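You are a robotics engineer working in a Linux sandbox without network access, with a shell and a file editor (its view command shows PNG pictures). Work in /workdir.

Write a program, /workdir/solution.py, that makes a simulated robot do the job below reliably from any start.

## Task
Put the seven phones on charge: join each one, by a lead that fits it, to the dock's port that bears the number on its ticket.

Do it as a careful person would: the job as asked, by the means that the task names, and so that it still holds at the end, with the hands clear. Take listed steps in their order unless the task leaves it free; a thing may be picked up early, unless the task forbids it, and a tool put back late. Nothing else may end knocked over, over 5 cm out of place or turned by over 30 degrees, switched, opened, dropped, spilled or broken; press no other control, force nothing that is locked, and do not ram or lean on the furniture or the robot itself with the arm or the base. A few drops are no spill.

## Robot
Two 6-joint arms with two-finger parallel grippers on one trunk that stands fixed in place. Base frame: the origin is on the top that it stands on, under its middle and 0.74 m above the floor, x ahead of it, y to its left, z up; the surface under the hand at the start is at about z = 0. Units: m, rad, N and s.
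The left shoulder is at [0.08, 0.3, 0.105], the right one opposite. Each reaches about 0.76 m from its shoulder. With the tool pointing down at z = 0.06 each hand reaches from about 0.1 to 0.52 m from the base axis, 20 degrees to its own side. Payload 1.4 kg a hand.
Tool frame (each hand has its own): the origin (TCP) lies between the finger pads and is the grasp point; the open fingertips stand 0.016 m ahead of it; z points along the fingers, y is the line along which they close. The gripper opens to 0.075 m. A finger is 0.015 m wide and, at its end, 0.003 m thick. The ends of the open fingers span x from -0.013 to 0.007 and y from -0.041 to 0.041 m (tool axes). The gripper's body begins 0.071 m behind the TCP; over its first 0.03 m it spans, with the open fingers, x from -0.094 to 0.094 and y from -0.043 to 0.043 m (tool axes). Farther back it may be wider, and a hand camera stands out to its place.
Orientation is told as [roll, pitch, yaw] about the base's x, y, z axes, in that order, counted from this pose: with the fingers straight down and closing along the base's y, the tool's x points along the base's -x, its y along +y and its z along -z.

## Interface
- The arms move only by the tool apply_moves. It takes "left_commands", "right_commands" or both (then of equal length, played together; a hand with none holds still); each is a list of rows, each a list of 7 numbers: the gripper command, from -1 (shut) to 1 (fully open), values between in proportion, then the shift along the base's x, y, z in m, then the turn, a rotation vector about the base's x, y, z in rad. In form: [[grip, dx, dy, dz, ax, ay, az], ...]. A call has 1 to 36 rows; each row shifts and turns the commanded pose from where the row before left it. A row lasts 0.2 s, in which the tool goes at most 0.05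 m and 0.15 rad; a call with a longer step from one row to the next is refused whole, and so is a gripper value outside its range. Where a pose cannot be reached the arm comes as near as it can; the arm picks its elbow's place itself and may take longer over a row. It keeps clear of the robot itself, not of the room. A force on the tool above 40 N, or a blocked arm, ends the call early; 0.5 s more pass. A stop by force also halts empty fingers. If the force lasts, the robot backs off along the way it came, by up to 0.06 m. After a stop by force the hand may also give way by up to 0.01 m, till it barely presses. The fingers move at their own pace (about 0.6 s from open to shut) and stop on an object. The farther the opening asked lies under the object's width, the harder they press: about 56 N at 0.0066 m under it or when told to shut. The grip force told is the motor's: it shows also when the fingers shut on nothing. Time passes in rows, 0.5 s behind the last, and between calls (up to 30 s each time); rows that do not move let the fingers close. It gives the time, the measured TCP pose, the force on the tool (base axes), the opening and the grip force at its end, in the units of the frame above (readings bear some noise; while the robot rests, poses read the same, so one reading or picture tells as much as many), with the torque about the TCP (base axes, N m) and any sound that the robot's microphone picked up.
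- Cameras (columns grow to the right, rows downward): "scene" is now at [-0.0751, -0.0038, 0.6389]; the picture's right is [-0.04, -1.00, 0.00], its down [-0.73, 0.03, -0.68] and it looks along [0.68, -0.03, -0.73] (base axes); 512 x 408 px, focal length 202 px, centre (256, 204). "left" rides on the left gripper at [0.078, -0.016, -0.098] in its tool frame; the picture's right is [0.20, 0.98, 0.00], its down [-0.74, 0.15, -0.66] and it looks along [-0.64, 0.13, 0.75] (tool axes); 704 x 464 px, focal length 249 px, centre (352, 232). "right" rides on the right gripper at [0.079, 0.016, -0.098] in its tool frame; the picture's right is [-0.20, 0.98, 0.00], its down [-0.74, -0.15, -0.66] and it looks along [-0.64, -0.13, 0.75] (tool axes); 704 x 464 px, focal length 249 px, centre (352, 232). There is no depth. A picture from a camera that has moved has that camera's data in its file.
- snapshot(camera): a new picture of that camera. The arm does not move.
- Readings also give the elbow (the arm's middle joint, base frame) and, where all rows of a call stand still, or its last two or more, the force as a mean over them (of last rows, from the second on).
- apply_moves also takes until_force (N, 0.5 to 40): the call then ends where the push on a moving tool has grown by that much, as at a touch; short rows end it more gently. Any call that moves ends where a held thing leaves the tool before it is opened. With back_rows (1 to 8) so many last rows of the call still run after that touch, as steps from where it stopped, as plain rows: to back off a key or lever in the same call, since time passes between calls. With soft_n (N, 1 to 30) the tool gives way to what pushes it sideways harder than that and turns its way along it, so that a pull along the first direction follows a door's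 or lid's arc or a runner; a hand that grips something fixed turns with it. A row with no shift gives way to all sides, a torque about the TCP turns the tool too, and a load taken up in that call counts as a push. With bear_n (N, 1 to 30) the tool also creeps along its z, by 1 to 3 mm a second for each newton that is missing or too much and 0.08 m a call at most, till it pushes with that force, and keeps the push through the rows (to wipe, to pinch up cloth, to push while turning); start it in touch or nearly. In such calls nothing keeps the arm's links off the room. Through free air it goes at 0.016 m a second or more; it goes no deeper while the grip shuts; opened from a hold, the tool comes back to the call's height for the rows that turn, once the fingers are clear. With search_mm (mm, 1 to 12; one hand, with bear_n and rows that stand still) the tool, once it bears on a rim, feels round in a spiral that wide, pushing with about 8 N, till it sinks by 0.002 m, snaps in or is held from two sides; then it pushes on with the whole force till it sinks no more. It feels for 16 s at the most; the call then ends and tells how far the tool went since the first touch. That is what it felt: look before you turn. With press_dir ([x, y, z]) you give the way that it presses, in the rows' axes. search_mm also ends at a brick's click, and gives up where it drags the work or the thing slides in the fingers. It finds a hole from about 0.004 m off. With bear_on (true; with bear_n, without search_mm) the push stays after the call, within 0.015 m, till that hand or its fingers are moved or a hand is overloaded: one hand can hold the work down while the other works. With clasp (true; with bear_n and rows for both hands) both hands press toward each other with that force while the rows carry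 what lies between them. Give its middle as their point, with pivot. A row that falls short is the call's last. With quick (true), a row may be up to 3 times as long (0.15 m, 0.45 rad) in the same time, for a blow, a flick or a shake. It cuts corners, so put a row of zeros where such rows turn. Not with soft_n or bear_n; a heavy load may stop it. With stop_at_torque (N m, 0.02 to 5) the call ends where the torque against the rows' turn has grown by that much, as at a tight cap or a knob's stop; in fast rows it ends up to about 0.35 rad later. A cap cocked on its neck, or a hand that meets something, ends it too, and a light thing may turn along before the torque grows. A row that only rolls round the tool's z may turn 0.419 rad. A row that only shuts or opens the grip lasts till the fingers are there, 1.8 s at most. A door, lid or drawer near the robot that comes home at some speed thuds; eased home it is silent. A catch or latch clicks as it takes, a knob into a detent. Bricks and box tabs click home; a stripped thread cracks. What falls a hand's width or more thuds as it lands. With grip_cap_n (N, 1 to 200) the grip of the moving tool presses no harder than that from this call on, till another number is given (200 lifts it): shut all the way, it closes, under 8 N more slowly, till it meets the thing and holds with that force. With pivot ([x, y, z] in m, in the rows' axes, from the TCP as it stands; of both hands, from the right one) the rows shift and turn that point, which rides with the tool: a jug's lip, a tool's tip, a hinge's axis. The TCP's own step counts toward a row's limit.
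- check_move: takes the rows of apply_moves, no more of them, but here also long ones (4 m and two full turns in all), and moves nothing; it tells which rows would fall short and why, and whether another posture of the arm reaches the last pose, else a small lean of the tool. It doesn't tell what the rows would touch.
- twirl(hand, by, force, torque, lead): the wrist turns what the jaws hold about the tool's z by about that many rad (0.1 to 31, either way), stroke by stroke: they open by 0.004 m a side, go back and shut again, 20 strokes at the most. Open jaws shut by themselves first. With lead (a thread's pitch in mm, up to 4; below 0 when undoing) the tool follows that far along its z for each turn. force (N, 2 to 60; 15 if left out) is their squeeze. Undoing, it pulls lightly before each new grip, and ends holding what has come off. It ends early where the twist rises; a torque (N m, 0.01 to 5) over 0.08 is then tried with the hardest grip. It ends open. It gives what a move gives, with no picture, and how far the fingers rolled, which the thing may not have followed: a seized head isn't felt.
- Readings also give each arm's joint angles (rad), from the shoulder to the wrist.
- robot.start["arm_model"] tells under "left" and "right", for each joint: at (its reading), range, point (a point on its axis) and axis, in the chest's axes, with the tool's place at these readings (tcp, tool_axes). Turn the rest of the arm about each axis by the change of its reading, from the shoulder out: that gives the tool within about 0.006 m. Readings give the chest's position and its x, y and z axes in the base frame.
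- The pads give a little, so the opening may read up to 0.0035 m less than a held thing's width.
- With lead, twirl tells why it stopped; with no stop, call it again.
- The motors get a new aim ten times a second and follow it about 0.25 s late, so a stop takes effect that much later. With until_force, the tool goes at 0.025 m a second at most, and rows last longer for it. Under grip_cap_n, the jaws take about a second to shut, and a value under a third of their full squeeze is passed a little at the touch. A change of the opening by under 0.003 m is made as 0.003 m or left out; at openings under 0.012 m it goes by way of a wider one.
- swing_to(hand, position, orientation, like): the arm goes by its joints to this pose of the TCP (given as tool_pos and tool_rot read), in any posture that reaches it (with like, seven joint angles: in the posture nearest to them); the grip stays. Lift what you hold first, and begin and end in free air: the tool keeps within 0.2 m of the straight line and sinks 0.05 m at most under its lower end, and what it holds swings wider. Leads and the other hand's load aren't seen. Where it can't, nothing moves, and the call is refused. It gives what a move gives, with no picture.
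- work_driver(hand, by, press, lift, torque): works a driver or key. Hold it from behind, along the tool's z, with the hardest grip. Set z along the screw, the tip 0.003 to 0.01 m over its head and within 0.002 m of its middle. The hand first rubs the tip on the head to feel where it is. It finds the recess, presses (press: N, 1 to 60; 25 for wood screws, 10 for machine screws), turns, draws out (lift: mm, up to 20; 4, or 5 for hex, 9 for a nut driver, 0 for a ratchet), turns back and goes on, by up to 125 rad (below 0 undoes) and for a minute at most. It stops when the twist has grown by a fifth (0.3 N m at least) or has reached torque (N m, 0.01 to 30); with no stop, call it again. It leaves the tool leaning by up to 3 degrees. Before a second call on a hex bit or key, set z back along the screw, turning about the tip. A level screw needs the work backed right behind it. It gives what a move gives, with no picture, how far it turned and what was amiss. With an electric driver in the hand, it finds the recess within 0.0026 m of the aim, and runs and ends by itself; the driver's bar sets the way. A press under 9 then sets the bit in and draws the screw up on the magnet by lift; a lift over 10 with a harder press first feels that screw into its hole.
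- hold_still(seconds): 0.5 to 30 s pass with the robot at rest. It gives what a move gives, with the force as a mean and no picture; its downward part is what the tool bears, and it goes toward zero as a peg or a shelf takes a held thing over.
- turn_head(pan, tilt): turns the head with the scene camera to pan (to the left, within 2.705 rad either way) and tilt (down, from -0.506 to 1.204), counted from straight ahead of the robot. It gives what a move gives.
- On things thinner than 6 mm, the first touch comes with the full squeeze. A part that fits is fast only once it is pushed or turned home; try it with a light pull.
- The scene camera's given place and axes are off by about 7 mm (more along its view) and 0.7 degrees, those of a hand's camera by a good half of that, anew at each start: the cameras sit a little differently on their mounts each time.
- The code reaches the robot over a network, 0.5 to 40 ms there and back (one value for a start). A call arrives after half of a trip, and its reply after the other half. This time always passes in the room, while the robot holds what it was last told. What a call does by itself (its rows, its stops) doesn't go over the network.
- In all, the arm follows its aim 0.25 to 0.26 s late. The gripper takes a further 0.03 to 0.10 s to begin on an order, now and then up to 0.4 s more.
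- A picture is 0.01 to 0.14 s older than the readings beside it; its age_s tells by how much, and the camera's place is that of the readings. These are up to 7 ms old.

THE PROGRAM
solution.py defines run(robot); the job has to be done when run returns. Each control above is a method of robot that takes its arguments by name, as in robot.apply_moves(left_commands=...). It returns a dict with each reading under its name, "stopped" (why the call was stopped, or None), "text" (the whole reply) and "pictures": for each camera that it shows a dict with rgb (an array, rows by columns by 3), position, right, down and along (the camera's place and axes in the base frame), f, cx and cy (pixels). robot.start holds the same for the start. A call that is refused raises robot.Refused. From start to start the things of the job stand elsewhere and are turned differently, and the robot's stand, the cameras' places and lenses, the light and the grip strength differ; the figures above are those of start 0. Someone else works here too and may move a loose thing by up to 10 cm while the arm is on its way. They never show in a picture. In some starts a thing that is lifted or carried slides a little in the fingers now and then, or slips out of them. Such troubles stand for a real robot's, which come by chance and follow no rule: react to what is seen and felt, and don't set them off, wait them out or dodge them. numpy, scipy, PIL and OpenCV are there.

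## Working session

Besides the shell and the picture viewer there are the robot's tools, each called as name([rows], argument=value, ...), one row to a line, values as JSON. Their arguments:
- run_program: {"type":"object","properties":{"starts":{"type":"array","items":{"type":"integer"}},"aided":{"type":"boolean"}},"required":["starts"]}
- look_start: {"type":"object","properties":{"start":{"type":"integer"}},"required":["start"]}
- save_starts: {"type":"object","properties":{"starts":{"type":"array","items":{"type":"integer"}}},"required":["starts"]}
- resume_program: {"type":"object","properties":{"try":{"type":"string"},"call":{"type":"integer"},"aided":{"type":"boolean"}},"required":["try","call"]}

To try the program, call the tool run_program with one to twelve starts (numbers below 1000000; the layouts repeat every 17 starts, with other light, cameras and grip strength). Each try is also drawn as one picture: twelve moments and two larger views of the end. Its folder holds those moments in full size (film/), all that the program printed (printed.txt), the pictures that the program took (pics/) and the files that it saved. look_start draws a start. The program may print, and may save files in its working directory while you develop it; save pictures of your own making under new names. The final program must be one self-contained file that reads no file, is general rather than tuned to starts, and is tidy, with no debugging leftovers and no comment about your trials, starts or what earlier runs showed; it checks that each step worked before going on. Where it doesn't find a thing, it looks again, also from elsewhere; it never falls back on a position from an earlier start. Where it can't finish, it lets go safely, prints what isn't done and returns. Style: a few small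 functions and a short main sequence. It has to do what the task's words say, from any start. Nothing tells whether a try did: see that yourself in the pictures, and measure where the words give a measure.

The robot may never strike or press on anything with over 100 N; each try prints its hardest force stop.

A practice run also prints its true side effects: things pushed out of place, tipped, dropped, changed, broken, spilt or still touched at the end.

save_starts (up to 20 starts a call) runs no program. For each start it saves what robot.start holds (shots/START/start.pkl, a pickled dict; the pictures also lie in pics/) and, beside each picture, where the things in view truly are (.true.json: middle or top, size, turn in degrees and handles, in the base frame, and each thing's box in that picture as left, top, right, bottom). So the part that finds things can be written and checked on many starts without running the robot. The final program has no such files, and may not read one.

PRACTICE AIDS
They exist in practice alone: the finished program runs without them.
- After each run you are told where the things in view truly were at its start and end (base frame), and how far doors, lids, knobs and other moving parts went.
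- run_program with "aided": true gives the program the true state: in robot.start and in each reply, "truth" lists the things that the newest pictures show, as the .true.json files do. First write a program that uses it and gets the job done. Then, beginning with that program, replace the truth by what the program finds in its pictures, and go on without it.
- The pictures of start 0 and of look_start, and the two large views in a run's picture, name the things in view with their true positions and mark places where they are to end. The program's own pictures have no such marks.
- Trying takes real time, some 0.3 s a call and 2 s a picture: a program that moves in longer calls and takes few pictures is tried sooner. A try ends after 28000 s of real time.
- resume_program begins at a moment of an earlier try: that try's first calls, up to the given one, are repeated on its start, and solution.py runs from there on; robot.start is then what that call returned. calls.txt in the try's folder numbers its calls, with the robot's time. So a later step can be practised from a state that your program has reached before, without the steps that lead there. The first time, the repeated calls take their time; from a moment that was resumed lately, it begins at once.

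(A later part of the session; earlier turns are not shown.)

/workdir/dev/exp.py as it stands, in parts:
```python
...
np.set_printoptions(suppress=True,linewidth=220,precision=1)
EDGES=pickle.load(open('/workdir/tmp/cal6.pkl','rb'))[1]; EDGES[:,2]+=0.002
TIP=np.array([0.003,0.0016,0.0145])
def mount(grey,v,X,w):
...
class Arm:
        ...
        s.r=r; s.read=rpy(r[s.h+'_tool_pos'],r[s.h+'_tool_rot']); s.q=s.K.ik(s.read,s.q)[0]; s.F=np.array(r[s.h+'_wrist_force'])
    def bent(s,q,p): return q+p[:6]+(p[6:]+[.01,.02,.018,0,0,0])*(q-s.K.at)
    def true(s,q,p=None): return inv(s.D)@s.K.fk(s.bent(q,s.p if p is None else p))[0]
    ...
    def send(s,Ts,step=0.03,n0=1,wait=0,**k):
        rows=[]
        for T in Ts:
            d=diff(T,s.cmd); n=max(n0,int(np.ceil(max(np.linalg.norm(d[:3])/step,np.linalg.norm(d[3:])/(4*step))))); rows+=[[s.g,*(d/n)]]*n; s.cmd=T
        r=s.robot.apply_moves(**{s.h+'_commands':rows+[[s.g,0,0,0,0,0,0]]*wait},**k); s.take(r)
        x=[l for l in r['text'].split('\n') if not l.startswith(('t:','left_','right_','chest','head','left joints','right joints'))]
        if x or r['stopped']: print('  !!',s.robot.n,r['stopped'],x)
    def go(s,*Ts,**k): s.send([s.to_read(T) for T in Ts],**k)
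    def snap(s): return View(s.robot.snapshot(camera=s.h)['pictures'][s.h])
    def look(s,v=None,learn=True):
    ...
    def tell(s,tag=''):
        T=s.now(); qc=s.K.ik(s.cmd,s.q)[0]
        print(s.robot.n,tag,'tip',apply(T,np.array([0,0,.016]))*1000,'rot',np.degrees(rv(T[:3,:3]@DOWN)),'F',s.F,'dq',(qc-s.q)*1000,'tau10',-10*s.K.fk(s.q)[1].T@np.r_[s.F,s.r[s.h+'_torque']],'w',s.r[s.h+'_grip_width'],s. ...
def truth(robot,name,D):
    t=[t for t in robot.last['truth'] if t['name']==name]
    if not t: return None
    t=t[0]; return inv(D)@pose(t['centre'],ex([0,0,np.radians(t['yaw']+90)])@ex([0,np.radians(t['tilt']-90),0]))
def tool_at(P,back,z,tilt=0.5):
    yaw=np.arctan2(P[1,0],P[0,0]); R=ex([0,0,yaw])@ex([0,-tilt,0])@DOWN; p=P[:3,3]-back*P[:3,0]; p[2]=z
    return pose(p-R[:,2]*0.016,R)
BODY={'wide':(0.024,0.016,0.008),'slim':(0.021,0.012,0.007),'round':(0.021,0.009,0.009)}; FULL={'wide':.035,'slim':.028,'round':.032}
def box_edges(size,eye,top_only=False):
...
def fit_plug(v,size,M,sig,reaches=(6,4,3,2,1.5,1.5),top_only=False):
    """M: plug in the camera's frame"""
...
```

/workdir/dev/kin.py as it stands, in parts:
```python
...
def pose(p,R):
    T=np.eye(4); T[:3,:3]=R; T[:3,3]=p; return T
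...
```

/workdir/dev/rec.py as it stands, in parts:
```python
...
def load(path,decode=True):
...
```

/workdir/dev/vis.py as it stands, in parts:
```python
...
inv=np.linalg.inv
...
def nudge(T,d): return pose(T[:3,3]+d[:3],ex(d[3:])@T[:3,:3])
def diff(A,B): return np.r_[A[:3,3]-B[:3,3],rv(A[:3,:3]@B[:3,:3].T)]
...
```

```bash
cd /workdir && cat tmp/cal6.py | head -20; python3 - <<'E'
import sys; sys.path.insert(0,'dev')
from exp import *
np.set_printoptions(precision=3)
S=pickle.load(open('shots/0/start.pkl','rb')); K=Kin(S,'left')
print(K.rng.T); print(K.pt,K.ax)
for y,z,t in((.3,.03,.5),(.1,.03,.5),(-0.05,.03,.5),(.1,.03,.2),(.1,.07,.7)):
    q,m=K.ik(rpy((.43,y,z),(0,-t,0))); print(y,z,t,q,m); print(K.fk(q)[1][:3])
for s in (0,9,13):
    S=pickle.load(open(f'shots/{s}/start.pkl','rb')); print([(t['name'],t['centre'],t['yaw']+90) for t in S['truth'] if 'plug' in t['name']])
E
```

```text
import sys; sys.path.insert(0,'dev'); sys.path.insert(0,'tmp')
from cal4 import *
O=pickle.load(open('tmp/cal5.pkl','rb'))
names='w h a b z0 z1 sx sz sw sh rx rz rr tx ta tb tz tz2 railx railz topx topz portx'.split()
g0=np.array([7.15,3,32.8,17,18,22,-13.8,63.3,4.65,1.5,-14,65.4,3,28,19,19,68.4,72.4,168,76,0.9,57.7,0])*1e-3
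def model(g):
    w,h,a,b,z0,z1,sx,sz,sw,sh,rx,rz,rr,tx,ta,tb,tz,tz2,lx,lz,ex_,ez,px=g; E=[]
    for k in range(1,9):
        y=(4.5-k)*PITCH
        E+= [rect(y-w,y+w,PZ-h,PZ+h,6,3,-1,px),rect(y-b,y+a,PZ-z0,PZ+z1,10,8,1,m=0.002),seg((ex_,y-.006,ez),(ex_,y+.006,ez),3,(0,0,1))]
    for j in range(7):
        y=(3-j)*.09
        if j in (2,5): E+=[disc(rx,y,rz,rr),hrect(tx,y,tz2,ta,tb)]
        else: E+=[rect(y-sw,y+sw,sz-sh,sz+sh,5,3,-1,sx,0.0008),hrect(tx,y,tz,ta,tb)]
    E.append(seg((lx,-.33,lz),(lx,.33,lz),80,(0,0,-1)))
    return np.vstack(E)
def solve(O,g0,free):
    B=np.stack([model(g0+1e-3*e)[:,:3]-model(g0)[:,:3] for e in np.eye(len(g0))]); E0=model(g0)[:,:3]; m=len(g0); N=m+4
    def one(o,g,d):
        P=(E0+np.tensordot(g[:m],B,1))[o[4]['idx']]; P=apply(inv(nudge(o[3],d*1e-3)),P); x=P[:,:2]/P[:,2:]; r2=(x**2).sum(1)[:,None]
[[-2.583 -1.536  0.035 -1.536  0.035 -2.059]
 [ 3.019  2.059  3.054  1.536  3.107  2.059]]
[[0.06  0.3   0.064]
 [0.08  0.3   0.105]
 [0.195 0.299 0.343]
 [0.447 0.297 0.347]
 [0.485 0.297 0.272]
 [0.445 0.297 0.237]] [[ 0.     0.    -1.   ]
 [ 0.007  1.     0.   ]
 [ 0.007  1.     0.   ]
 [ 0.007  1.     0.   ]
 [ 1.    -0.007 -0.023]
 [ 0.023  0.004  1.   ]]
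0.3 0.03 0.5 [-0.001  0.166  2.068  0.408  1.57  -0.001] 0.9863307433833088
[[ 0.    -0.075 -0.335 -0.232 -0.     0.   ]
 [-0.37  -0.    -0.    -0.     0.166 -0.044]
 [ 0.    -0.35  -0.307 -0.077 -0.     0.   ]]
0.1 0.03 0.5 [0.546 0.375 1.786 0.543 1.822 0.49 ] 0.992805715741468
[[-0.2   -0.064 -0.274 -0.2    0.079  0.   ]
 [-0.37   0.039  0.166  0.121  0.147 -0.044]
 [-0.    -0.4   -0.303 -0.066  0.019  0.   ]]
-0.05 0.03 0.5 [0.816 0.769 1.155 0.859 1.927 0.751] 0.6765104060671647
[[-0.35  -0.051 -0.181 -0.162  0.114  0.   ]
 [-0.37   0.055  0.193  0.172  0.122 -0.044]
 [-0.    -0.488 -0.305 -0.054  0.028  0.   ]]
0.1 0.03 0.2 [0.484 0.599 1.405 0.959 1.663 0.475] 0.5764873439348099
[[-0.2   -0.066 -0.259 -0.217  0.079  0.   ]
 [-0.37   0.035  0.136  0.114  0.148 -0.044]
 [-0.    -0.401 -0.252 -0.004 -0.005  0.   ]]
0.1 0.07 0.7 [0.593 0.21  1.911 0.41  1.939 0.476] 1.1255811603170305
[[-0.2   -0.029 -0.243 -0.179  0.071  0.   ]
 [-0.37   0.02   0.164  0.121  0.148 -0.044]
 [-0.    -0.399 -0.344 -0.103  0.034  0.   ]]Traceback (most recent call last):
  File "<stdin>", line 9, in <module>
KeyError: 'truth'
```

```bash
cd /workdir && python3 - <<'E'
s=open('dev/exp.py').read()
s=s.replace("EDGES[:,2]+=0.002","EDGES[:,2]+=0.002; EDGES[:,:3]*=88/90; EDGES[:,2]-=0.0005; EDGES=EDGES[:-80]")
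s=s.replace("(p[6:]+[.01,.02,.018,0,0,0])","p[6:]")
s=s.replace("BODY={'wide':(0.024,0.016,0.008),'slim':(0.021,0.012,0.007),'round':(0.021,0.009,0.009)}","BODY={'wide':(0.0251,0.0151,0.0071),'slim':(0.021,0.0116,0.0058),'round':(0.0213,0.0085,0.008)}")
s+='''
KP=np.array([80,80,80,10,10,10.]); MID={'wide':.0039,'slim':.0033,'round':.0044}
def shift(*p): return pose(p,np.eye(3))
def show(P): return np.r_[P[:3,3]*1000,np.degrees(rv(P))]
class Hand(Arm):
    def tr(s):
        P=truth(s.robot,s.name,s.D); return None if P is None else P@shift(BODY[s.kind][0]-FULL[s.kind]/2+.0003,0,0)
    def see(s,P,sig,tag='',learn=True,**k):
        v=s.look(learn=learn); P=v.T@s.H if P is None else P
        M,g=fit_plug(v,BODY[s.kind],inv(v.C)@P,sig,**k); s.P=v.C@M; t=s.tr()
        print('    ',tag,'plug',show(s.P),round(g,2),'true',None if t is None else show(t),'inhand',show(inv(v.T@pose(0,DOWN))@s.P)); return v
    def held(s,tag='',learn=False):
        v=s.see(None,(.001,.0005,.001,.005,.03,.005),tag,learn,reaches=(3,2,1.5,1.5)); s.H=inv(v.T)@s.P
    def grasp(s,name):
        s.name=name; s.kind=name.split()[1]; s.g=-0.1; back=BODY[s.kind][0]-0.009
        s.snap(); P=s.tr(); s.go(tool_at(P,0.04,0.05),tool_at(P,back,0.025),wait=1); s.see(P,(.003,.003,.0002,.01,.01,.1),'above')
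        s.go(tool_at(s.P,back,0.012),wait=1); s.see(s.P,(.003,.003,.0002,.01,.01,.1),'near'); s.tell()
        s.go(tool_at(s.P,back,-0.002)); s.tell('down'); s.g=-1; s.send([s.cmd]); s.tell('shut')
        v=s.see(s.P,(.003,.003,.0002,.01,.01,.05),'gripped',False); s.H=inv(v.T)@s.P; s.tell()
    def servo(s,G,n=4):
        for i in range(n):
            d=diff(G,s.P)
            if np.abs(d[1:3]).max()<.0003 and abs(d[0])<.001 and np.abs(d[3:]).max()<.02: break
            T=s.P@inv(s.H); d=diff(G@inv(s.H),T); s.send([nudge(s.cmd,d)],wait=1); s.held('servo')
    def force(s,q0,F,n0=2):
        s.send([s.K.fk(q0+s.K.fk(s.q)[1][:3].T@F/KP)[0]],n0=n0,wait=1); s.tell(F)
'''
open('dev/exp.py','w').write(s)
E
cat > solution.py <<'E'
import sys; sys.path.insert(0,'/workdir/dev')
from exp import *
import os
def run(robot):
    robot=Rec(robot); st=int(os.getcwd().split('start')[-1])
    D=pose((0.4582,{0:-.0099,9:-.1101,13:.0901,12:-.009}[st],0),np.eye(3)); a=Hand(robot,'left',D)
    vs=[]
    for y in (0.25,0.1):
        a.send([rpy((0.28,y+D[1,3],0.12),(0,-0.2,0))],wait=1); vs.append(a.snap())
    a.X=mount(np.max([v.grey for v in vs],0),vs[0],a.X0,0.075)
    for v in vs[::-1]: a.look(v)
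    col='grey' if st==9 else 'red'
    for name,goal in ((col+' wide plug',(0,.22 if col=='red' else -.044,.021)),(('red slim plug',(-.0131,.264,.0635)) if col=='red' else ('grey round plug',(-.0131,.088,.0655)))):
        print('=====',name); a.grasp(name); tip=FULL[a.kind]-BODY[a.kind][0]; G=shift(*goal)@shift(-tip,0,0)
        a.go(shift(-.02,0,.02)@a.P@inv(a.H),shift(-.03,0,0)@G@inv(a.H),shift(-.012,0,0)@G@inv(a.H),wait=1); a.held('front',True)
        a.servo(shift(-.003,0,0)@G); a.tell()
        a.send([nudge(a.cmd,np.array([.004,0,0,0,0,0]))],wait=1); a.tell(); a.held('touch')
        q0=a.K.ik(a.cmd,a.q)[0]
        for F in (1,2,4,7,10,14,18,22,10,0,-3):
            a.force(q0,[F,0,0]); a.held(F)
        a.force(q0,[0,0,0]); a.g=-.2; a.send([a.cmd]); P=a.P
        a.send([nudge(a.cmd,np.array([-.015,0,.025,0,0,0]))],wait=1); a.see(P,(.003,.003,.003,.01,.01,.01),'left')
        a.go(shift(-.12,-.05,.08)@P@inv(a.H))
E
```

```text
(no output)
```

run_program(starts=[0,9,13], aided=true)

```text
start 0: the program ran to its end; ended at 66 s after 98 calls; force stops 1, the hardest at 40 N; side effects: none; picture: runs/007_start0/film.png
truly, at the start (base frame, m): white dock lead middle [0.201, 0.233, 0.002]; white wide plug middle [0.306, 0.244, 0.004], turned -95.0 degrees; white slim plug middle [0.303, 0.205, 0.004], turned -95.0 degrees; red dock lead middle [0.295, 0.15, 0.002]; red wide plug middle [0.392, 0.191, 0.004], turned -75.0 degrees; red slim plug middle [0.402, 0.152, 0.004], turned -78.0 degrees; grey dock lead middle [0.301, 0.078, 0.002]; grey wide plug middle [0.402, 0.095, 0.004], turned -88.0 degrees; grey round plug middle [0.409, 0.058, 0.005], turned -96.0 degrees; blue dock lead middle [0.285, -0.004, 0.003]; blue wide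 plug middle [0.389, 0.017, 0.004], turned -90.0 degrees; blue slim plug middle [0.39, -0.023, 0.004], turned -90.0 degrees; black dock lead middle [0.235, -0.04, 0.002]; black wide plug middle [0.336, -0.009, 0.004], turned -84.0 degrees; yellow dock lead middle [0.279, -0.236, 0.003]; yellow wide plug middle [0.359, -0.172, 0.004], turned -71.0 degrees
truly, at the end (base frame, m): white dock lead middle [0.199, 0.239, 0.002]; white wide plug middle [0.302, 0.253, 0.004], turned -105.0 degrees; white slim plug middle [0.303, 0.205, 0.004], turned -95.0 degrees; red dock lead middle [0.351, 0.262, 0.002]; red wide plug middle [0.425, 0.179, 0.004], turned -144.0 degrees; red slim plug middle [0.412, 0.226, 0.005], turned -58.0 degrees; grey dock lead middle [0.301, 0.078, 0.002]; grey wide plug middle [0.402, 0.095, 0.004], turned -88.0 degrees; grey round plug middle [0.409, 0.058, 0.005], turned -96.0 degrees; blue dock lead middle [0.285, -0.004, 0.003]; blue wide plug middle [0.389, 0.017, 0.004], turned -90.0 degrees; blue slim plug middle [0.39, -0.023, 0.004], turned -90.0 degrees; black dock lead middle [0.235, -0.04, 0.002]; black wide plug middle [0.336, -0.009, 0.004], turned -84.0 degrees; yellow dock lead middle [0.279, -0.236, 0.003]; yellow wide plug middle [0.359, -0.172, 0.004], turned -71.0 degrees
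0.9 -3.5 -1.7] [-0.1 -0.1 -0.2]
     18 plug [ 76.9 262.2 135.7  -0.8 -23.5   1.7] 0.24 true [ 52.3 243.2  95.4  23.2 -58.9  38.6] inhand [ 45.3  21.2 -29.3   2.9  15.8  12.3]
  !! 86 None ['stops so far: 2, the hardest at 40 N']
86 [22, 0, 0] tip [ 45.2 251.7 128.9] rot [ -0.2 -43.1 -10.6] F [ 0.5  0.6 -0.1] dq [ -40.6  -45.3   14.1 -160.5  -67.4   44.8] tau10 [ 3.1 -1.2 -0.1  0.1 -0.9 -0.2] w 0.0005 53.9
  look 87 86 86 surprise [-1.8 -3.4 -1.7] [-0.1 -0.6 -0.1]
     22 plug [ 88.8 264.2 152.3  -0.6 -27.9   2.2] 0.24 true [ 68.6 243.4 109.3  21.6 -56.2  38.2] inhand [ 45.5  21.3 -29.2   2.9  15.8  12.4]
  !! 88 None ['stops so far: 2, the hardest at 40 N']
88 [10, 0, 0] tip [-11.7 250.4  87.6] rot [ -1.5 -29.5 -11.5] F [ 0.7 -0.6 -0.1] dq [ -40.3  -59.4   10.8 -105.9  -66.2   45.5] tau10 [-2.  -0.1  2.   2.   0.5  0.1] w 0.0005 53.6
  look 89 363 389 surprise [-0.3 -0.5 -0.5] [ 0.  -0.   0.2]
     10 plug [ 38.1 265.   99.7  -0.  -12.6   1.5] 0.22 true [ 23.6 239.7  79.3   9.  -16.5  56.5] inhand [ 45.4  21.2 -29.9   2.8  16.3  12.4]
  !! 90 None ['stops so far: 2, the hardest at 40 N']
90 [0, 0, 0] tip [-64.5 252.3  61. ] rot [ -2.9 -16.2 -11.8] F [1.2 0.2 0.2] dq [-39.8 -84.1  -4.5 -70.9 -52.6  49.2] tau10 [ 1.2  0.8  3.8  2.8 -0.9  0.5] w 0.0005 53.5
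  look 91 394 473 surprise [-0.2 -0.3  0.2] [0.1 0.1 0.2]
     0 plug [-13.7 263.4  60.8  -0.1   0.2   0.6] 0.19 true [-45.6 251.5  35.9  27.6 -68.2  37.9] inhand [ 45.3  21.3 -30.1   2.8  16.3  12.4]
  !! 92 None ['stops so far: 2, the hardest at 40 N']
92 [-3, 0, 0] tip [-86.5 253.3  55.7] rot [ -3.4 -11.2 -11.8] F [-0.1 -0.3 -0.4] dq [-37.9 -86.7  -8.8 -65.8 -47.4  50.9] tau10 [-1.1 -1.1 -1.2 -0.1  0.3  0. ] w 0.0005 53.6
  look 93 397 488 surprise [ 0.  -0.8  0.5] [0.1 0.  0.1]
     -3 plug [-36.1 264.   51.    0.1   5.5   0.5] 0.19 true [-69.8 255.2  29.1  28.7 -71.1  37.4] inhand [ 45.3  21.4 -30.1   2.8  16.8  12.5]
  !! 94 None ['stops so far: 2, the hardest at 40 N']
94 [0, 0, 0] tip [-69.1 252.5  60.8] rot [ -3.2 -14.9 -11.6] F [ 0.   0.  -0.1] dq [-37.  -86.9  -4.4 -89.4 -45.2  47.4] tau10 [-0.1 -0.5 -0.5 -0.3  0.5 -0.1] w 0.0005 54.1
  !! 95 None ['stops so far: 2, the hardest at 40 N']
  !! 96 None ['stops so far: 2, the hardest at 40 N']
  look 97 444 512 surprise [-0.5 -0.6 -0.2] [0.  0.  0.2]
     left plug [-37.  267.3  49.3   0.1   5.5   0.4] 0.21 true [-40.  239.8   5.1   0.3  -1.   32. ] inhand [ 31.7  24.1 -63.    2.6  20.6  12.3]
  !! 98 None ['stops so far: 2, the hardest at 40 N']

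start 9: the program ran to its end; ended at 69 s after 98 calls; force stops 1, the hardest at 40 N; side effects: none; picture: runs/007_start9/film.png
truly, at the start (base frame, m): white dock lead middle [0.246, 0.172, 0.002]; white wide plug middle [0.349, 0.201, 0.004], turned -86.0 degrees; white slim plug middle [0.352, 0.161, 0.004], turned -86.0 degrees; red dock lead middle [0.254, 0.093, 0.002]; red wide plug middle [0.359, 0.078, 0.004], turned -109.0 degrees; red slim plug middle [0.346, 0.039, 0.004], turned -110.0 degrees; grey dock lead middle [0.32, 0.095, 0.003]; grey wide plug middle [0.426, 0.092, 0.004], turned -104.0 degrees; grey round plug middle [0.419, 0.052, 0.005], turned -101.0 degrees; blue dock lead middle [0.255, -0.084, 0.002]; blue wide plug middle [0.36, -0.096, 0.004], turned -108.0 degrees; blue slim plug middle [0.349, -0.134, 0.004], turned -108.0 degrees; black dock lead middle [0.324, -0.244, 0.003]; black wide plug middle [0.411, -0.189, 0.004], turned -72.0 degrees; black slim plug middle [0.431, -0.225, 0.004], turned -73.0 degrees; yellow dock lead middle [0.233, -0.206, 0.002]
truly, at the end (base frame, m): white dock lead middle [0.246, 0.172, 0.002]; white wide plug middle [0.349, 0.201, 0.004], turned -86.0 degrees; white slim plug middle [0.352, 0.161, 0.004], turned -86.0 degrees; red dock lead middle [0.306, 0.023, 0.004]; red wide plug middle [0.417, 0.042, 0.004], turned -106.0 degrees; red slim plug middle [0.394, -0.051, 0.004], turned -114.0 degrees; grey dock lead middle [0.317, -0.015, 0.004]; grey wide plug middle [0.388, -0.099, 0.005], turned -130.0 degrees; grey round plug middle [0.415, 0.023, 0.005], turned -64.0 degrees; blue dock lead middle [0.26, -0.079, 0.002]; blue wide plug middle [0.374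, -0.062, 0.004], turned -95.0 degrees; blue slim plug middle [0.35, -0.135, 0.004], turned -105.0 degrees; black dock lead middle [0.324, -0.244, 0.003]; black wide plug middle [0.411, -0.189, 0.004], turned -72.0 degrees; black slim plug middle [0.431, -0.225, 0.004], turned -73.0 degrees; yellow dock lead middle [0.233, -0.206, 0.002]
 0.0012 51.5
  look 85 342 366 surprise [-1.3  1.1 -0.3] [ 0.2 -0.5  0. ]
     18 plug [ 63.7 100.  118.1  -4.6 -14.8   7.2] 0.0 true None inhand [ 52.8 -65.  -43.2   0.6  28.1   2.1]
  !! 86 None ['stops so far: 1, the hardest at 40 N']
86 [22, 0, 0] tip [ 17.1 159.2 105.2] rot [ -4.3 -46.1   7.9] F [-0.7 -0.6 -0.8] dq [ -12.5  -73.   363.7 -357.7   58.8  -20.9] tau10 [-4.5 -3.8 -1.6 -1.6  1.7  0.2] w 0.0012 51.3
  look 87 294 323 surprise [-1.7  0.8 -0.5] [ 0.2 -0.6  0. ]
     22 plug [ 78.7 102.3 131.3  -6.1 -18.    8.7] 0.0 true None inhand [ 52.8 -65.  -43.2   0.6  28.1   2.1]
  !! 88 None ['stops so far: 1, the hardest at 40 N']
88 [10, 0, 0] tip [-34.6 156.3  80.6] rot [ -2.2 -35.1   2.1] F [-0.9  1.5 -0.8] dq [ -15.5  -70.5  358.2 -342.2   47.7  -23.7] tau10 [ 3.1 -3.2 -0.7 -4.2 -1.3  0.8] w 0.0013 51.2
  look 89 449 484 surprise [-0.3  2.1 -0. ] [ 0.1 -0.5  0.2]
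     10 plug [26.2 93.9 92.1 -2.6 -9.7  3.9] 0.41 true [-38.3 136.7   5.    0.    0.   28. ] inhand [ 51.9 -65.5 -43.4   0.7  25.2   2.1]
  !! 90 None ['stops so far: 1, the hardest at 40 N']
90 [0, 0, 0] tip [-78.3 158.7  67.1] rot [ -0.6 -25.8  -2. ] F [-0.1  1.  -0.1] dq [ -19.   -73.7  352.6 -330.1   51.3  -27.5] tau10 [ 3.  -0.7 -0.3 -2.  -1.4  0.5] w 0.0012 51.1
  look 91 447 520 surprise [-0.4  1.4  0.1] [-0.  -0.5  0.1]
     0 plug [-21.8  90.6  66.6   0.    0.2   0. ] 0.34 true [-38.3 136.7   5.    0.    0.   28. ] inhand [ 53.  -65.  -42.9   0.7  26.1   2.1]
  !! 92 None ['stops so far: 1, the hardest at 40 N']
92 [-3, 0, 0] tip [-93.  158.2  63.3] rot [ -0.4 -22.7  -3.4] F [-2.4  3.  -1.1] dq [ -19.8  -76.9  352.7 -320.3   50.5  -25. ] tau10 [ 2.9 -4.7 -0.8 -9.3 -1.3  1.4] w 0.0012 50.8
  look 93 481 559 surprise [-0.3  1.7  0.7] [-0.1 -0.6  0.2]
     -3 plug [-37.8  89.9  59.5   0.5   3.2  -1.2] 0.15 true [-38.3 136.7   5.    0.    0.   28. ] inhand [ 53.1 -65.  -42.9   0.7  25.9   2.1]
  !! 94 None ['stops so far: 1, the hardest at 40 N']
94 [0, 0, 0] tip [-81.  156.8  66.1] rot [ -0.6 -25.4  -2.3] F [-0.6  0.1  0.2] dq [ -26.1  -77.9  350.2 -333.8   51.2  -30.4] tau10 [-0.7  0.5  0.1 -1.3  0.4 -0.4] w 0.0012 51.3
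  !! 95 None ['stops so far: 1, the hardest at 40 N']
  !! 96 None ['stops so far: 1, the hardest at 40 N']
  look 97 530 574 surprise [ 0.1  1.7 -0.6] [-0.  -0.4  0.2]
     left plug [-41.7  88.   60.4   0.4   3.   -1.1] 0.39 true [-38.2 135.6   5.    0.    0.   26. ] inhand [ 40.2 -67.2 -64.1   0.4  28.3   1.4]
  !! 98 None ['stops so far: 1, the hardest at 40 N']

start 13: the program ran to its end; ended at 65 s after 98 calls; force stops 2, the hardest at 42 N; side effects: none; picture: runs/007_start13/film.png
truly, at the start (base frame, m): white dock lead middle [0.257, 0.336, 0.003]; white wide plug middle [0.354, 0.379, 0.004], turned -81.0 degrees; white slim plug middle [0.363, 0.339, 0.004], turned -78.0 degrees; red dock lead middle [0.241, 0.313, 0.004]; red wide plug middle [0.346, 0.294, 0.004], turned -112.0 degrees; red slim plug middle [0.33, 0.256, 0.004], turned -108.0 degrees; grey dock lead middle [0.325, 0.189, 0.002]; grey wide plug middle [0.415, 0.244, 0.004], turned -69.0 degrees; grey round plug middle [0.431, 0.208, 0.005], turned -69.0 degrees; blue dock lead middle [0.263, 0.044, 0.003]; blue wide plug middle [0.358, 0.095, 0.004], turned -73.0 degrees; blue slim plug middle [0.365, 0.059, 0.004], turned -72.0 degrees; black dock lead middle [0.267, 0.016, 0.005]; black wide plug middle [0.372, 0.008, 0.004], turned -105.0 degrees; black slim plug middle [0.363, -0.03, 0.004], turned -101.0 degrees; yellow dock lead middle [0.295, -0.123, 0.002]
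truly, at the end (base frame, m): white dock lead middle [0.276, 0.364, 0.005]; white wide plug middle [0.381, 0.39, 0.004], turned -82.0 degrees; white slim plug middle [0.379, 0.355, 0.004], turned -84.0 degrees; red dock lead middle [0.299, 0.352, 0.004]; red wide plug middle [0.408, 0.314, 0.004], turned -116.0 degrees; red slim plug middle [0.383, 0.339, 0.006], turned -81.0 degrees; grey dock lead middle [0.325, 0.189, 0.002]; grey wide plug middle [0.415, 0.244, 0.004], turned -68.0 degrees; grey round plug middle [0.431, 0.208, 0.005], turned -69.0 degrees; blue dock lead middle [0.263, 0.044, 0.003]; blue wide plug middle [0.358, 0.095, 0.004], turned -73.0 degrees; blue slim plug middle [0.365, 0.059, 0.004], turned -72.0 degrees; black dock lead middle [0.267, 0.016, 0.005]; black wide plug middle [0.372, 0.008, 0.004], turned -105.0 degrees; black slim plug middle [0.363, -0.03, 0.004], turned -101.0 degrees; yellow dock lead middle [0.295, -0.123, 0.002]
00.   -69.7  -15.3] tau10 [  4.6 -32.7 -33.  -10.8  -3.1   0.1] w 0.011 53.9
  look 87 281 339 surprise [-2.2  1.1 -2.4] [0.1 0.5 0.6]
     22 plug [-20.2 263.6  63.3   0.3  -0.   -0.2] 0.52 true [-20.9 262.9  63.6   0.    3.    0. ] inhand [ 16.7   0.6 -22.5  -0.4  27.6  -0.4]
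  !! 88 None ['stops so far: 4, the hardest at 42 N']
88 [10, 0, 0] tip [-51.6 262.   41.6] rot [ -0.1 -22.9   0.9] F [-3.1  0.  -1. ] dq [   8.5  -85.1   32.  -358.   -41.2  -19.1] tau10 [  0.8  -4.1 -11.9  -7.4  -0.8   0.9] w 0.011 53.8
  look 89 295 348 surprise [-0.1 -0.1  0.3] [-0.1  0.   0.1]
     10 plug [-30.6 260.9  44.8  -0.7   3.2  -0.1] 0.56 true [-31.9 260.9  46.1   0.   -1.    0. ] inhand [ 17.4   0.2 -22.7  -0.4  26.7  -0.3]
  !! 90 None ['stops so far: 4, the hardest at 42 N']
90 [0, 0, 0] tip [-100.1  259.    11.3] rot [ -1.4 -11.2   1.9] F [-0.5  0.   7.8] dq [  16.3 -133.    16.9 -247.3  -30.5  -19.9] tau10 [ 0.3 23.1 19.   1.2  0.1  0. ] w 0.011 54.3
  look 91 245 360 surprise [ 0.9 -1.9  1.6] [-0.1 -0.2 -0.2]
     0 plug [-80.6 257.4   9.6  -2.2  15.8   0.8] 0.52 true [-82.1 257.1  13.6   0.2 -13.    2. ] inhand [ 17.3   0.1 -22.5  -0.4  27.2  -0.3]
  !! 92 None ['stops so far: 4, the hardest at 42 N']
92 [-3, 0, 0] tip [-100.6  257.2   11.8] rot [ -1.5 -11.    1.8] F [ 0.2 -0.6 12.5] dq [  14.4 -131.9   27.8 -178.8  -23.7  -23.4] tau10 [-1.6 37.7 33.4  4.   1.9 -0.6] w 0.011 54.0
  look 93 235 359 surprise [ 2.4 -2.3  2.3] [-0.1 -0.6 -0.2]
     -3 plug [-80.8 257.5   9.5  -2.2  15.7   0.8] 0.52 true [-82.1 258.1  13.6   0.2 -13.    2. ] inhand [ 17.3   0.1 -22.5  -0.4  27.   -0.4]
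  !! 94 None ['stops so far: 4, the hardest at 42 N']
94 [0, 0, 0] tip [-97.2 257.   13.6] rot [ -1.5 -11.7   1.7] F [ 0.6 -0.1  6.8] dq [  16.2 -134.1   19.1 -249.1  -31.4  -22.9] tau10 [-1.1 20.3 19.4  2.9  0.9  0.4] w 0.011 53.8
  !! 95 None ["left hand out of reach, approached as far as the arm can: row 1 (row 1: the arm can't take that pose from this posture; short by 0.0 m and 0.07 rad)", 'stops so far: 4, the hardest at 42 N']
  !! 96 None ['stops so far: 4, the hardest at 42 N']
  look 97 262 382 surprise [ 0.1 -1.6  0.4] [-0.  -0.   0.1]
     left plug [-80.1 262.6   9.4  -1.9  15.4   1.7] 0.48 true [-68.  250.    6.5   0.3  -4.    9. ] inhand [ 42.    5.7 -42.6  -0.1  26.8   0.1]
  !! 98 None ["left hand out of reach, approached as far as the arm can: row 5 (row 5: the arm would meet the robot's body; short by 0.023 m and 0.052 rad)", 'stops so far: 4, the hardest at 42 N']
```

```bash
cd /workdir && grep -v -e '  look' -e "None \['stops so" runs/007_start13/printed.txt | sed 's/  */ /g; s/tau10 \[[^]]*\]//' | cut -c1-170 | head -75
```

```text
===== red wide plug
 above plug [-103.8 200.8 4. 0.1 0. -22. ] 0.76 true [-104.9 200.9 4. 0. 0. -22. ] inhand [ 4.8 0.1 -41.7 -0.3 28.6 -0.4]
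 near plug [-104.7 201.2 4.1 0.4 -0.5 -21.6] 0.73 true [-104.9 200.9 4. 0. 0. -22. ] inhand [ 9.9 0.1 -29.9 0.2 28.3 0.2]
9 tip [-118.7 207. 11.5] rot [ -5.1 -28.4 -21.4] F [ 0.4 0.3 -0.2] dq [-5.4 5.6 -1.4 -2. -6.5 -4.2]  w 0.0338 0.1
10 down tip [-119.3 207.1 1.9] rot [ -5. -28.6 -21.3] F [-1.7 2.1 9. ] dq [ -5.3 15.8 7.4 -17.9 -5.8 0.2]  w 0.0338 0.1
11 shut tip [-119.8 205.7 1.7] rot [ -5.5 -28.5 -21.4] F [-1.4 0.2 2.8] dq [ -4.7 14.4 8. -20.2 3.1 1.4]  w 0.015 54.5
 gripped plug [-102. 201. 4.2 0.2 -1.1 -17.1] 0.6 true [-105.8 199.1 5.1 -0.2 -1. -21. ] inhand [ 16.5 3. -22.9 1.7 28. 4.7]
12 tip [-119.6 205.1 2.1] rot [ -5.6 -28.6 -21.4] F [-1.4 0.2 2.8] dq [ -4.7 14.4 8. -20.2 3.1 1.4]  w 0.015 54.5
 front plug [-26.6 217.5 21. -0.2 1.7 0.2] 0.6 true [-29.3 215.3 23.4 -0.1 -3. -4. ] inhand [ 16.1 3.1 -23.4 1.6 29. 4.8]
 servo plug [-14.7 218.1 19. -0.2 4. 0.3] 0.66 true [-17.3 215.2 21.3 -0.1 -2. -5. ] inhand [ 15.9 3.1 -23.4 1.5 32.1 5. ]
 servo plug [-12.8 220. 18.5 -0.1 0.4 -0.2] 0.65 true [-14.3 217.2 19.9 0. 1. -5. ] inhand [ 15.4 3.1 -22.7 1.5 32.2 5. ]
 servo plug [-12.3 219.9 20.5 -0. -0.3 -0.2] 0.67 true [-13.3 217.2 20.7 0.1 2. -5. ] inhand [ 14.9 2.8 -22.1 1.5 32.5 5. ]
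 servo plug [-11.8 220.1 21.4 -0. -0.4 0. ] 0.61 true [-13.3 217.2 21.7 0.1 2. -5. ] inhand [ 15.1 3.1 -22.3 1.5 32.4 5.1]
22 tip [-28. 218.8 18.5] rot [ -1.5 -32.7 -5. ] F [ 1. 0.8 -0.5] dq [-3.6 -4.1 -1.2 -7. 1.9 -2.9]  w 0.0147 53.6
23 tip [-27.9 218.8 18.5] rot [ -1.5 -32.7 -5. ] F [-2.5 0.5 -0.4] dq [ -2.8 10.2 -16.5 -6.1 2.4 -2.3]  w 0.0147 54.2
 touch plug [-11.5 220. 21.4 0. -0.3 -0.1] 0.71 true [-13.3 217.2 21.7 0.1 2. -5. ] inhand [ 15.2 2.9 -22.5 1.5 32.5 5. ]
25 [1, 0, 0] tip [-27.8 218.8 18.8] rot [ -1.5 -32.7 -5.1] F [-2.3 -1.2 0.3] dq [ -2.6 8.1 -17.5 -32.1 1.7 -2.6]  w 0.0147 54.2
 1 plug [-12.2 219.8 21.7 0.1 0.2 -0. ] 0.67 true [-13.3 217.2 22.7 0.1 2. -5. ] inhand [ 14.9 2.9 -22.1 1.6 32.3 5. ]
27 [2, 0, 0] tip [-28.1 218.5 19. ] rot [ -1.5 -32. -5. ] F [-3. -1.7 -0.7] dq [ -1.9 5.4 -17.7 -58.6 3.3 -2.5]  w 0.0147 54.1
 2 plug [-12.6 219.7 21.8 0. 0.3 0.1] 0.73 true [-13.3 217.2 22.7 0.1 2. -5. ] inhand [ 14.7 2.8 -21.9 1.6 32.4 5.1]
29 [4, 0, 0] tip [-27.6 218.5 19.3] rot [ -1.5 -32.2 -4.9] F [-5.8 -1.4 -1.5] dq [ -1.3 2.7 -23.9 -102. 3. -3.6]  w 0.0147 53.5
 4 plug [-12.2 219.9 21.7 0. 0.1 0.2] 0.65 true [-13.3 217.2 22.7 0.1 2. -5. ] inhand [ 14.9 3. -22.1 1.7 32.3 5.2]
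31 [7, 0, 0] tip [-27.1 217.7 19.1] rot [ -1.6 -32.4 -4.9] F [-11.5 -1.6 -0.7] dq [ -2.2 0.9 -37.3 -163.7 1.8 -6.9]  w 0.0147 54.5
 7 plug [-12.1 219.9 21.8 -0. 0.3 0.4] 0.66 true [-13.3 217.2 22.7 0.1 2. -5. ] inhand [ 14.9 3.1 -22.1 1.7 32.2 5.3]
33 [10, 0, 0] tip [-27.6 218.3 20. ] rot [ -1.8 -32.1 -4.6] F [-11.6 -2.6 0.9] dq [ -0.6 0. -49.9 -228.2 3. -13.7]  w 0.0147 54.3
 10 plug [-11.9 219.8 21.6 -0.2 -0. 0.7] 0.71 true [-13.3 217.2 22.7 0.1 2. -5. ] inhand [ 15. 3. -22.3 1.7 32.4 5.3]
35 [14, 0, 0] tip [-27.4 217.7 19.4] rot [ -1.6 -32.6 -4.6] F [-17.3 -0.9 0.5] dq [ -2.8 -4.9 -63.4 -314.8 -0.2 -16.6]  w 0.0147 54.6
 14 plug [-12.1 219.7 21.8 -0.1 0.2 0.7] 0.62 true [-13.3 217.2 22.7 0.1 2. -5. ] inhand [ 14.9 3. -22.1 1.8 32.3 5.2]
 !! 37 stopped in row 3 (left hand): the arm was blocked (hand on something outside); the commanded pose is now the measured one ['stops so far: 1', 'stopped in row 3 (le
37 [18, 0, 0] tip [-44.7 217.3 12.5] rot [ -2.1 -28.3 -3.9] F [ 0.6 1. -0.4] dq [ -1.3 -7.2 -82.6 -467.7 -0.5 -26.2]  w 0.0147 54.5
 18 plug [-27.7 218.8 15.3 -0.4 3.9 1. ] 0.63 true [-26.3 216.2 17.1 -0. -1. -5. ] inhand [ 14.8 3. -21.9 1.8 32.4 5.3]
39 [22, 0, 0] tip [-26. 218.9 35.5] rot [ -1.3 -34.6 -4.5] F [ 1.3 0.5 -0.6] dq [ -0.8 37.4 -102.7 -511.7 -5.9 -24. ]  w 0.0147 54.2
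 22 plug [ -9. 220.2 38. -0. -2.4 0.8] 0.65 true [-10.4 217.2 38.3 0.2 5. -5. ] inhand [ 14.8 2.9 -22.1 1.7 32.5 5.3]
41 [10, 0, 0] tip [-44.6 217.9 -2.2] rot [ -2.1 -26.3 -4.2] F [-2.8 -0.8 10.7] dq [ -1.2 -50.7 -38.9 -288.9 -0.7 -19.2]  w 0.0147 54.1
 10 plug [-25.9 219.5 3. -0.4 5.1 0.9] 0.75 true [-27.3 216.2 5.4 -0.1 -3. -5. ] inhand [ 15.1 3. -22.2 1.7 32.1 5.4]
43 [0, 0, 0] tip [-46.6 216.9 -7.2] rot [ -2.5 -24.2 -4. ] F [-14.9 -0.8 31.3] dq [ -3.3 -84.8 22.8 -106. 4.3 -18.2]  w 0.0147 53.9
 0 plug [-24.3 218.2 -6.3 -3.3 4. 1.3] 0.71 true [-26.3 216.3 4.4 -0.1 -3. -4. ] inhand [ 15.6 3. -22.1 1.8 31.1 5.2]
 !! 45 stopped in row 3 (left hand): the force on the tool passed its limit at 42 N (the readings are from after the stop); the commanded pose is now the measured one ['s
45 [-3, 0, 0] tip [-35. 218.7 2.6] rot [ -4.5 -29.1 -2.6] F [-0.8 -1. 3.2] dq [ -0.6 -62. 48.4 -35.6 3.7 -18.1]  w 0.0147 54.1
 -3 plug [-23.9 219.7 2.8 -0.6 5.2 1.1] 0.71 true [-25.3 216.3 5.4 -0.1 -3. -4. ] inhand [ 15.7 3. -22.3 1.8 31. 5.2]
47 [0, 0, 0] tip [-40. 218.2 2.3] rot [ -2.4 -26.1 -3.9] F [-4.9 -1.1 4.7] dq [ -0.2 -65.1 36. -104.3 3.7 -18.1]  w 0.0147 54.6
 left plug [-33.1 217.1 7.6 -0.3 4.9 -0. ] 0.55 true [-25.3 216.1 4. 0. 0. -6. ] inhand [ -0.8 3.9 -37.1 2. 33.1 4.3]
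===== red slim plug
 above plug [-83.2 147.8 3.9 -0.3 0.1 -24.8] 0.8 true [-82.5 147.9 4. 0. 0. -24. ] inhand [ 16.9 -0.6 -24.6 0.7 23.4 -1.7]
 near plug [-84.4 148.2 3.9 -0.6 0. -24.6] 0.79 true [-82.5 147.9 4. 0. 0. -24. ] inhand [ 15.3 -1.1 -20.5 0.1 24.1 -1.3]
56 tip [-98.2 155.2 1.7] rot [ -5.9 -23.7 -22.8] F [-1.4 1.5 8.8] dq [ -4.4 -70.6 45.4 -56.5 -15.9 -25.1]  w 0.0338 0.1
57 down tip [-98.2 155.8 0.7] rot [ -5.4 -24.2 -22.7] F [-6.7 1. 22.4] dq [ -6.3 -39.6 72.5 -104.6 -22.2 -23.2]  w 0.0336 0.1
 !! 58 stopped in row 1 (left hand): the force on the tool passed its limit at 40 N (the readings are from after the stop); the commanded pose is now the measured one ['s
58 shut tip [-97.5 158.5 2. ] rot [ -5.1 -24.4 -22.4] F [-2. -1.5 1.7] dq [ 0.3 -36.2 74.6 -107.9 -26. -22.1]  w 0.0214 0.1
 gripped plug [-83.2 150.1 3.8 -0.4 -0. -24.6] 0.76 true [-81.6 149.8 4. 0. 0. -25. ] inhand [ 15.6 -0. -20.7 -0.4 24.6 -1.4]
59 tip [-97.8 157. 1.9] rot [ -5.3 -24.3 -22.7] F [-2. -1.5 1.7] dq [ 0.3 -36.2 74.6 -107.9 -26. -22.1]  w 0.0214 0.1
 front plug [-34.4 264.2 62.8 -0.7 4.1 1.6] 0.55 true [-34.9 264.3 64.5 0.1 -4. 3. ] inhand [ 16.3 -0.3 -21.6 -0.4 24.6 -1.3]
 servo plug [-22.7 266.1 61.4 -0. 0.4 0.8] 0.56 true [-22.9 266.2 62.1 0. -1. 2. ] inhand [ 16.4 -0.3 -21.9 -0.4 24.4 -1.4]
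 servo plug [-22.7 265.9 63.5 0.1 1.1 0.5] 0.44 true [-22.9 266.2 65. 0. 0. 2. ] inhand [ 16.5 0. -22. -0.4 25.6 -1.3]
 servo plug [-23.6 263.4 63.5 -0.2 1.8 -0.1] 0.45 true [-23.9 263. 63.9 -0. 1. 1. ] inhand [ 16.3 0.3 -21.8 -0.3 27.4 -1.2]
 servo plug [-23. 263.1 63. -0.1 0.2 -0.3] 0.48 true [-23.9 263. 63.6 -0. 3. 1. ] inhand [ 16.4 0.5 -21.9 -0.4 27.5 -1.1]
69 tip [-40.2 262.5 60.8] rot [ 0.2 -27.3 0.7] F [ 0.5 -0.6 -0.3] dq [ 4.5 -55. 87.9 -111.5 -14.9 -22.2]  w 0.011 53.8
70 tip [-37.9 262.1 61.2] rot [ 0.3 -27.4 0.7] F [-0.6 -0.3 -0.2] dq [ 3.3 -45.9 80.5 -110.8 -16.5 -22.7]  w 0.011 54.6
 touch plug [-21.2 263.2 63.7 -0.1 0.4 -0.2] 0.43 true [-21.9 263. 63.6 -0. 3. 1. ] inhand [ 16.2 0.3 -21.8 -0.4 27.8 -1. ]
72 [1, 0, 0] tip [-37.2 262.5 61.1] rot [ 0.2 -27.3 0.8] F [-1.9 -0.2 -1. ] dq [ 3.6 -51.5 82.1 -135.6 -17.5 -22.9]  w 0.011 53.7
 1 plug [-20.8 263.3 63.3 -0.2 0.2 -0.2] 0.45 true [-20.9 263. 63.7 -0. 2. 1. ] inhand [ 16.2 0.4 -21.7 -0.4 27.6 -0.9]
74 [2, 0, 0] tip [-36.8 263.4 61.2] rot [ 0.1 -27.4 0.7] F [-1.8 -0.2 -1.2] dq [ 5.4 -52.6 79.6 -156.8 -18.1 -20.6]  w 0.011 54.0
 2 plug [-20. 263.4 63.2 -0.2 0. -0.1] 0.5 true [-20.9 263. 63.7 -0. 2. 1. ] inhand [ 16.4 0.4 -22. -0.4 27.3 -0.8]
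76 [4, 0, 0] tip [-35.8 262.5 61.1] rot [ 0.4 -27.6 0.6] F [-1.4 0.1 -1. ] dq [ 3. -51.8 70.2 -195.4 -25.9 -23. ]  w 0.011 54.2
 4 plug [-19.5 263.5 63. -0.2 -0.1 -0.1] 0.52 true [-19.9 263. 63.6 -0. 3. 1. ] inhand [ 16.3 0.3 -21.9 -0.4 27.4 -0.7]
78 [7, 0, 0] tip [-35.1 262.9 61. ] rot [ 0.1 -27.7 0.6] F [-3.7 -0.2 -1.2] dq [ 6.5 -54.4 61. -259.7 -28.1 -21.7]  w 0.011 54.0
 7 plug [-18.7 263.3 63.1 -0.3 -0.1 0. ] 0.49 true [-19.9 263. 63.6 -0. 3. 1. ] inhand [ 16.4 0.3 -22.1 -0.4 27.5 -0.6]
80 [10, 0, 0] tip [-34.7 262.9 61.6] rot [ 0.2 -27.8 0.5] F [-6.5 -0.9 -2. ] dq [ 8.5 -55. 51. -323.2 -33.2 -19.3]  w 0.011 54.1
 10 plug [-18.2 263.1 63. -0.2 -0.2 0. ] 0.59 true [-18.9 263. 63.6 -0. 3. 1. ] inhand [ 16.5 0.1 -22.1 -0.4 27.5 -0.5]
 !! 82 stopped in row 3 (left hand): the arm was blocked; the commanded pose is now the measured one ['stops so far: 4, the hardest at 42 N', 'stopped in row 3 (left hand
82 [14, 0, 0] tip [-45.8 262.7 57.7] rot [ 0.2 -25.3 0.9] F [0.2 0.1 0.6] dq [ 11.8 -55.6 36. -453.9 -50.5 -21.3]  w 0.011 54.1
 14 plug [-26.6 262.1 60.5 -0.4 2. 0. ] 0.51 true [-25.9 263. 61.9 -0. 1. 1. ] inhand [ 16.6 -0.2 -22.3 -0.4 27.7 -0.5]
84 [18, 0, 0] tip [-37.7 262.3 62. ] rot [ 0.4 -27.4 0.3] F [-1.8 1.8 -3.9] dq [ 10.8 -52.6 19.5 -519.5 -61.6 -19.5]  w 0.011 54.5
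 18 plug [-20.3 263.6 63.3 0.1 0.1 -0. ] 0.46 true [-20.9 263. 63.6 -0. 3. 1. ] inhand [ 16.4 0.5 -22.1 -0.4 27.6 -0.5]
86 [22, 0, 0] tip [-37.1 263. 62.7] rot [ 0.7 -27.8 0.1] F [-0.7 1.1 -8.9] dq [ 12.7 -47.2 2.2 -600. -69.7 -15.3]  w 0.011 53.9
```

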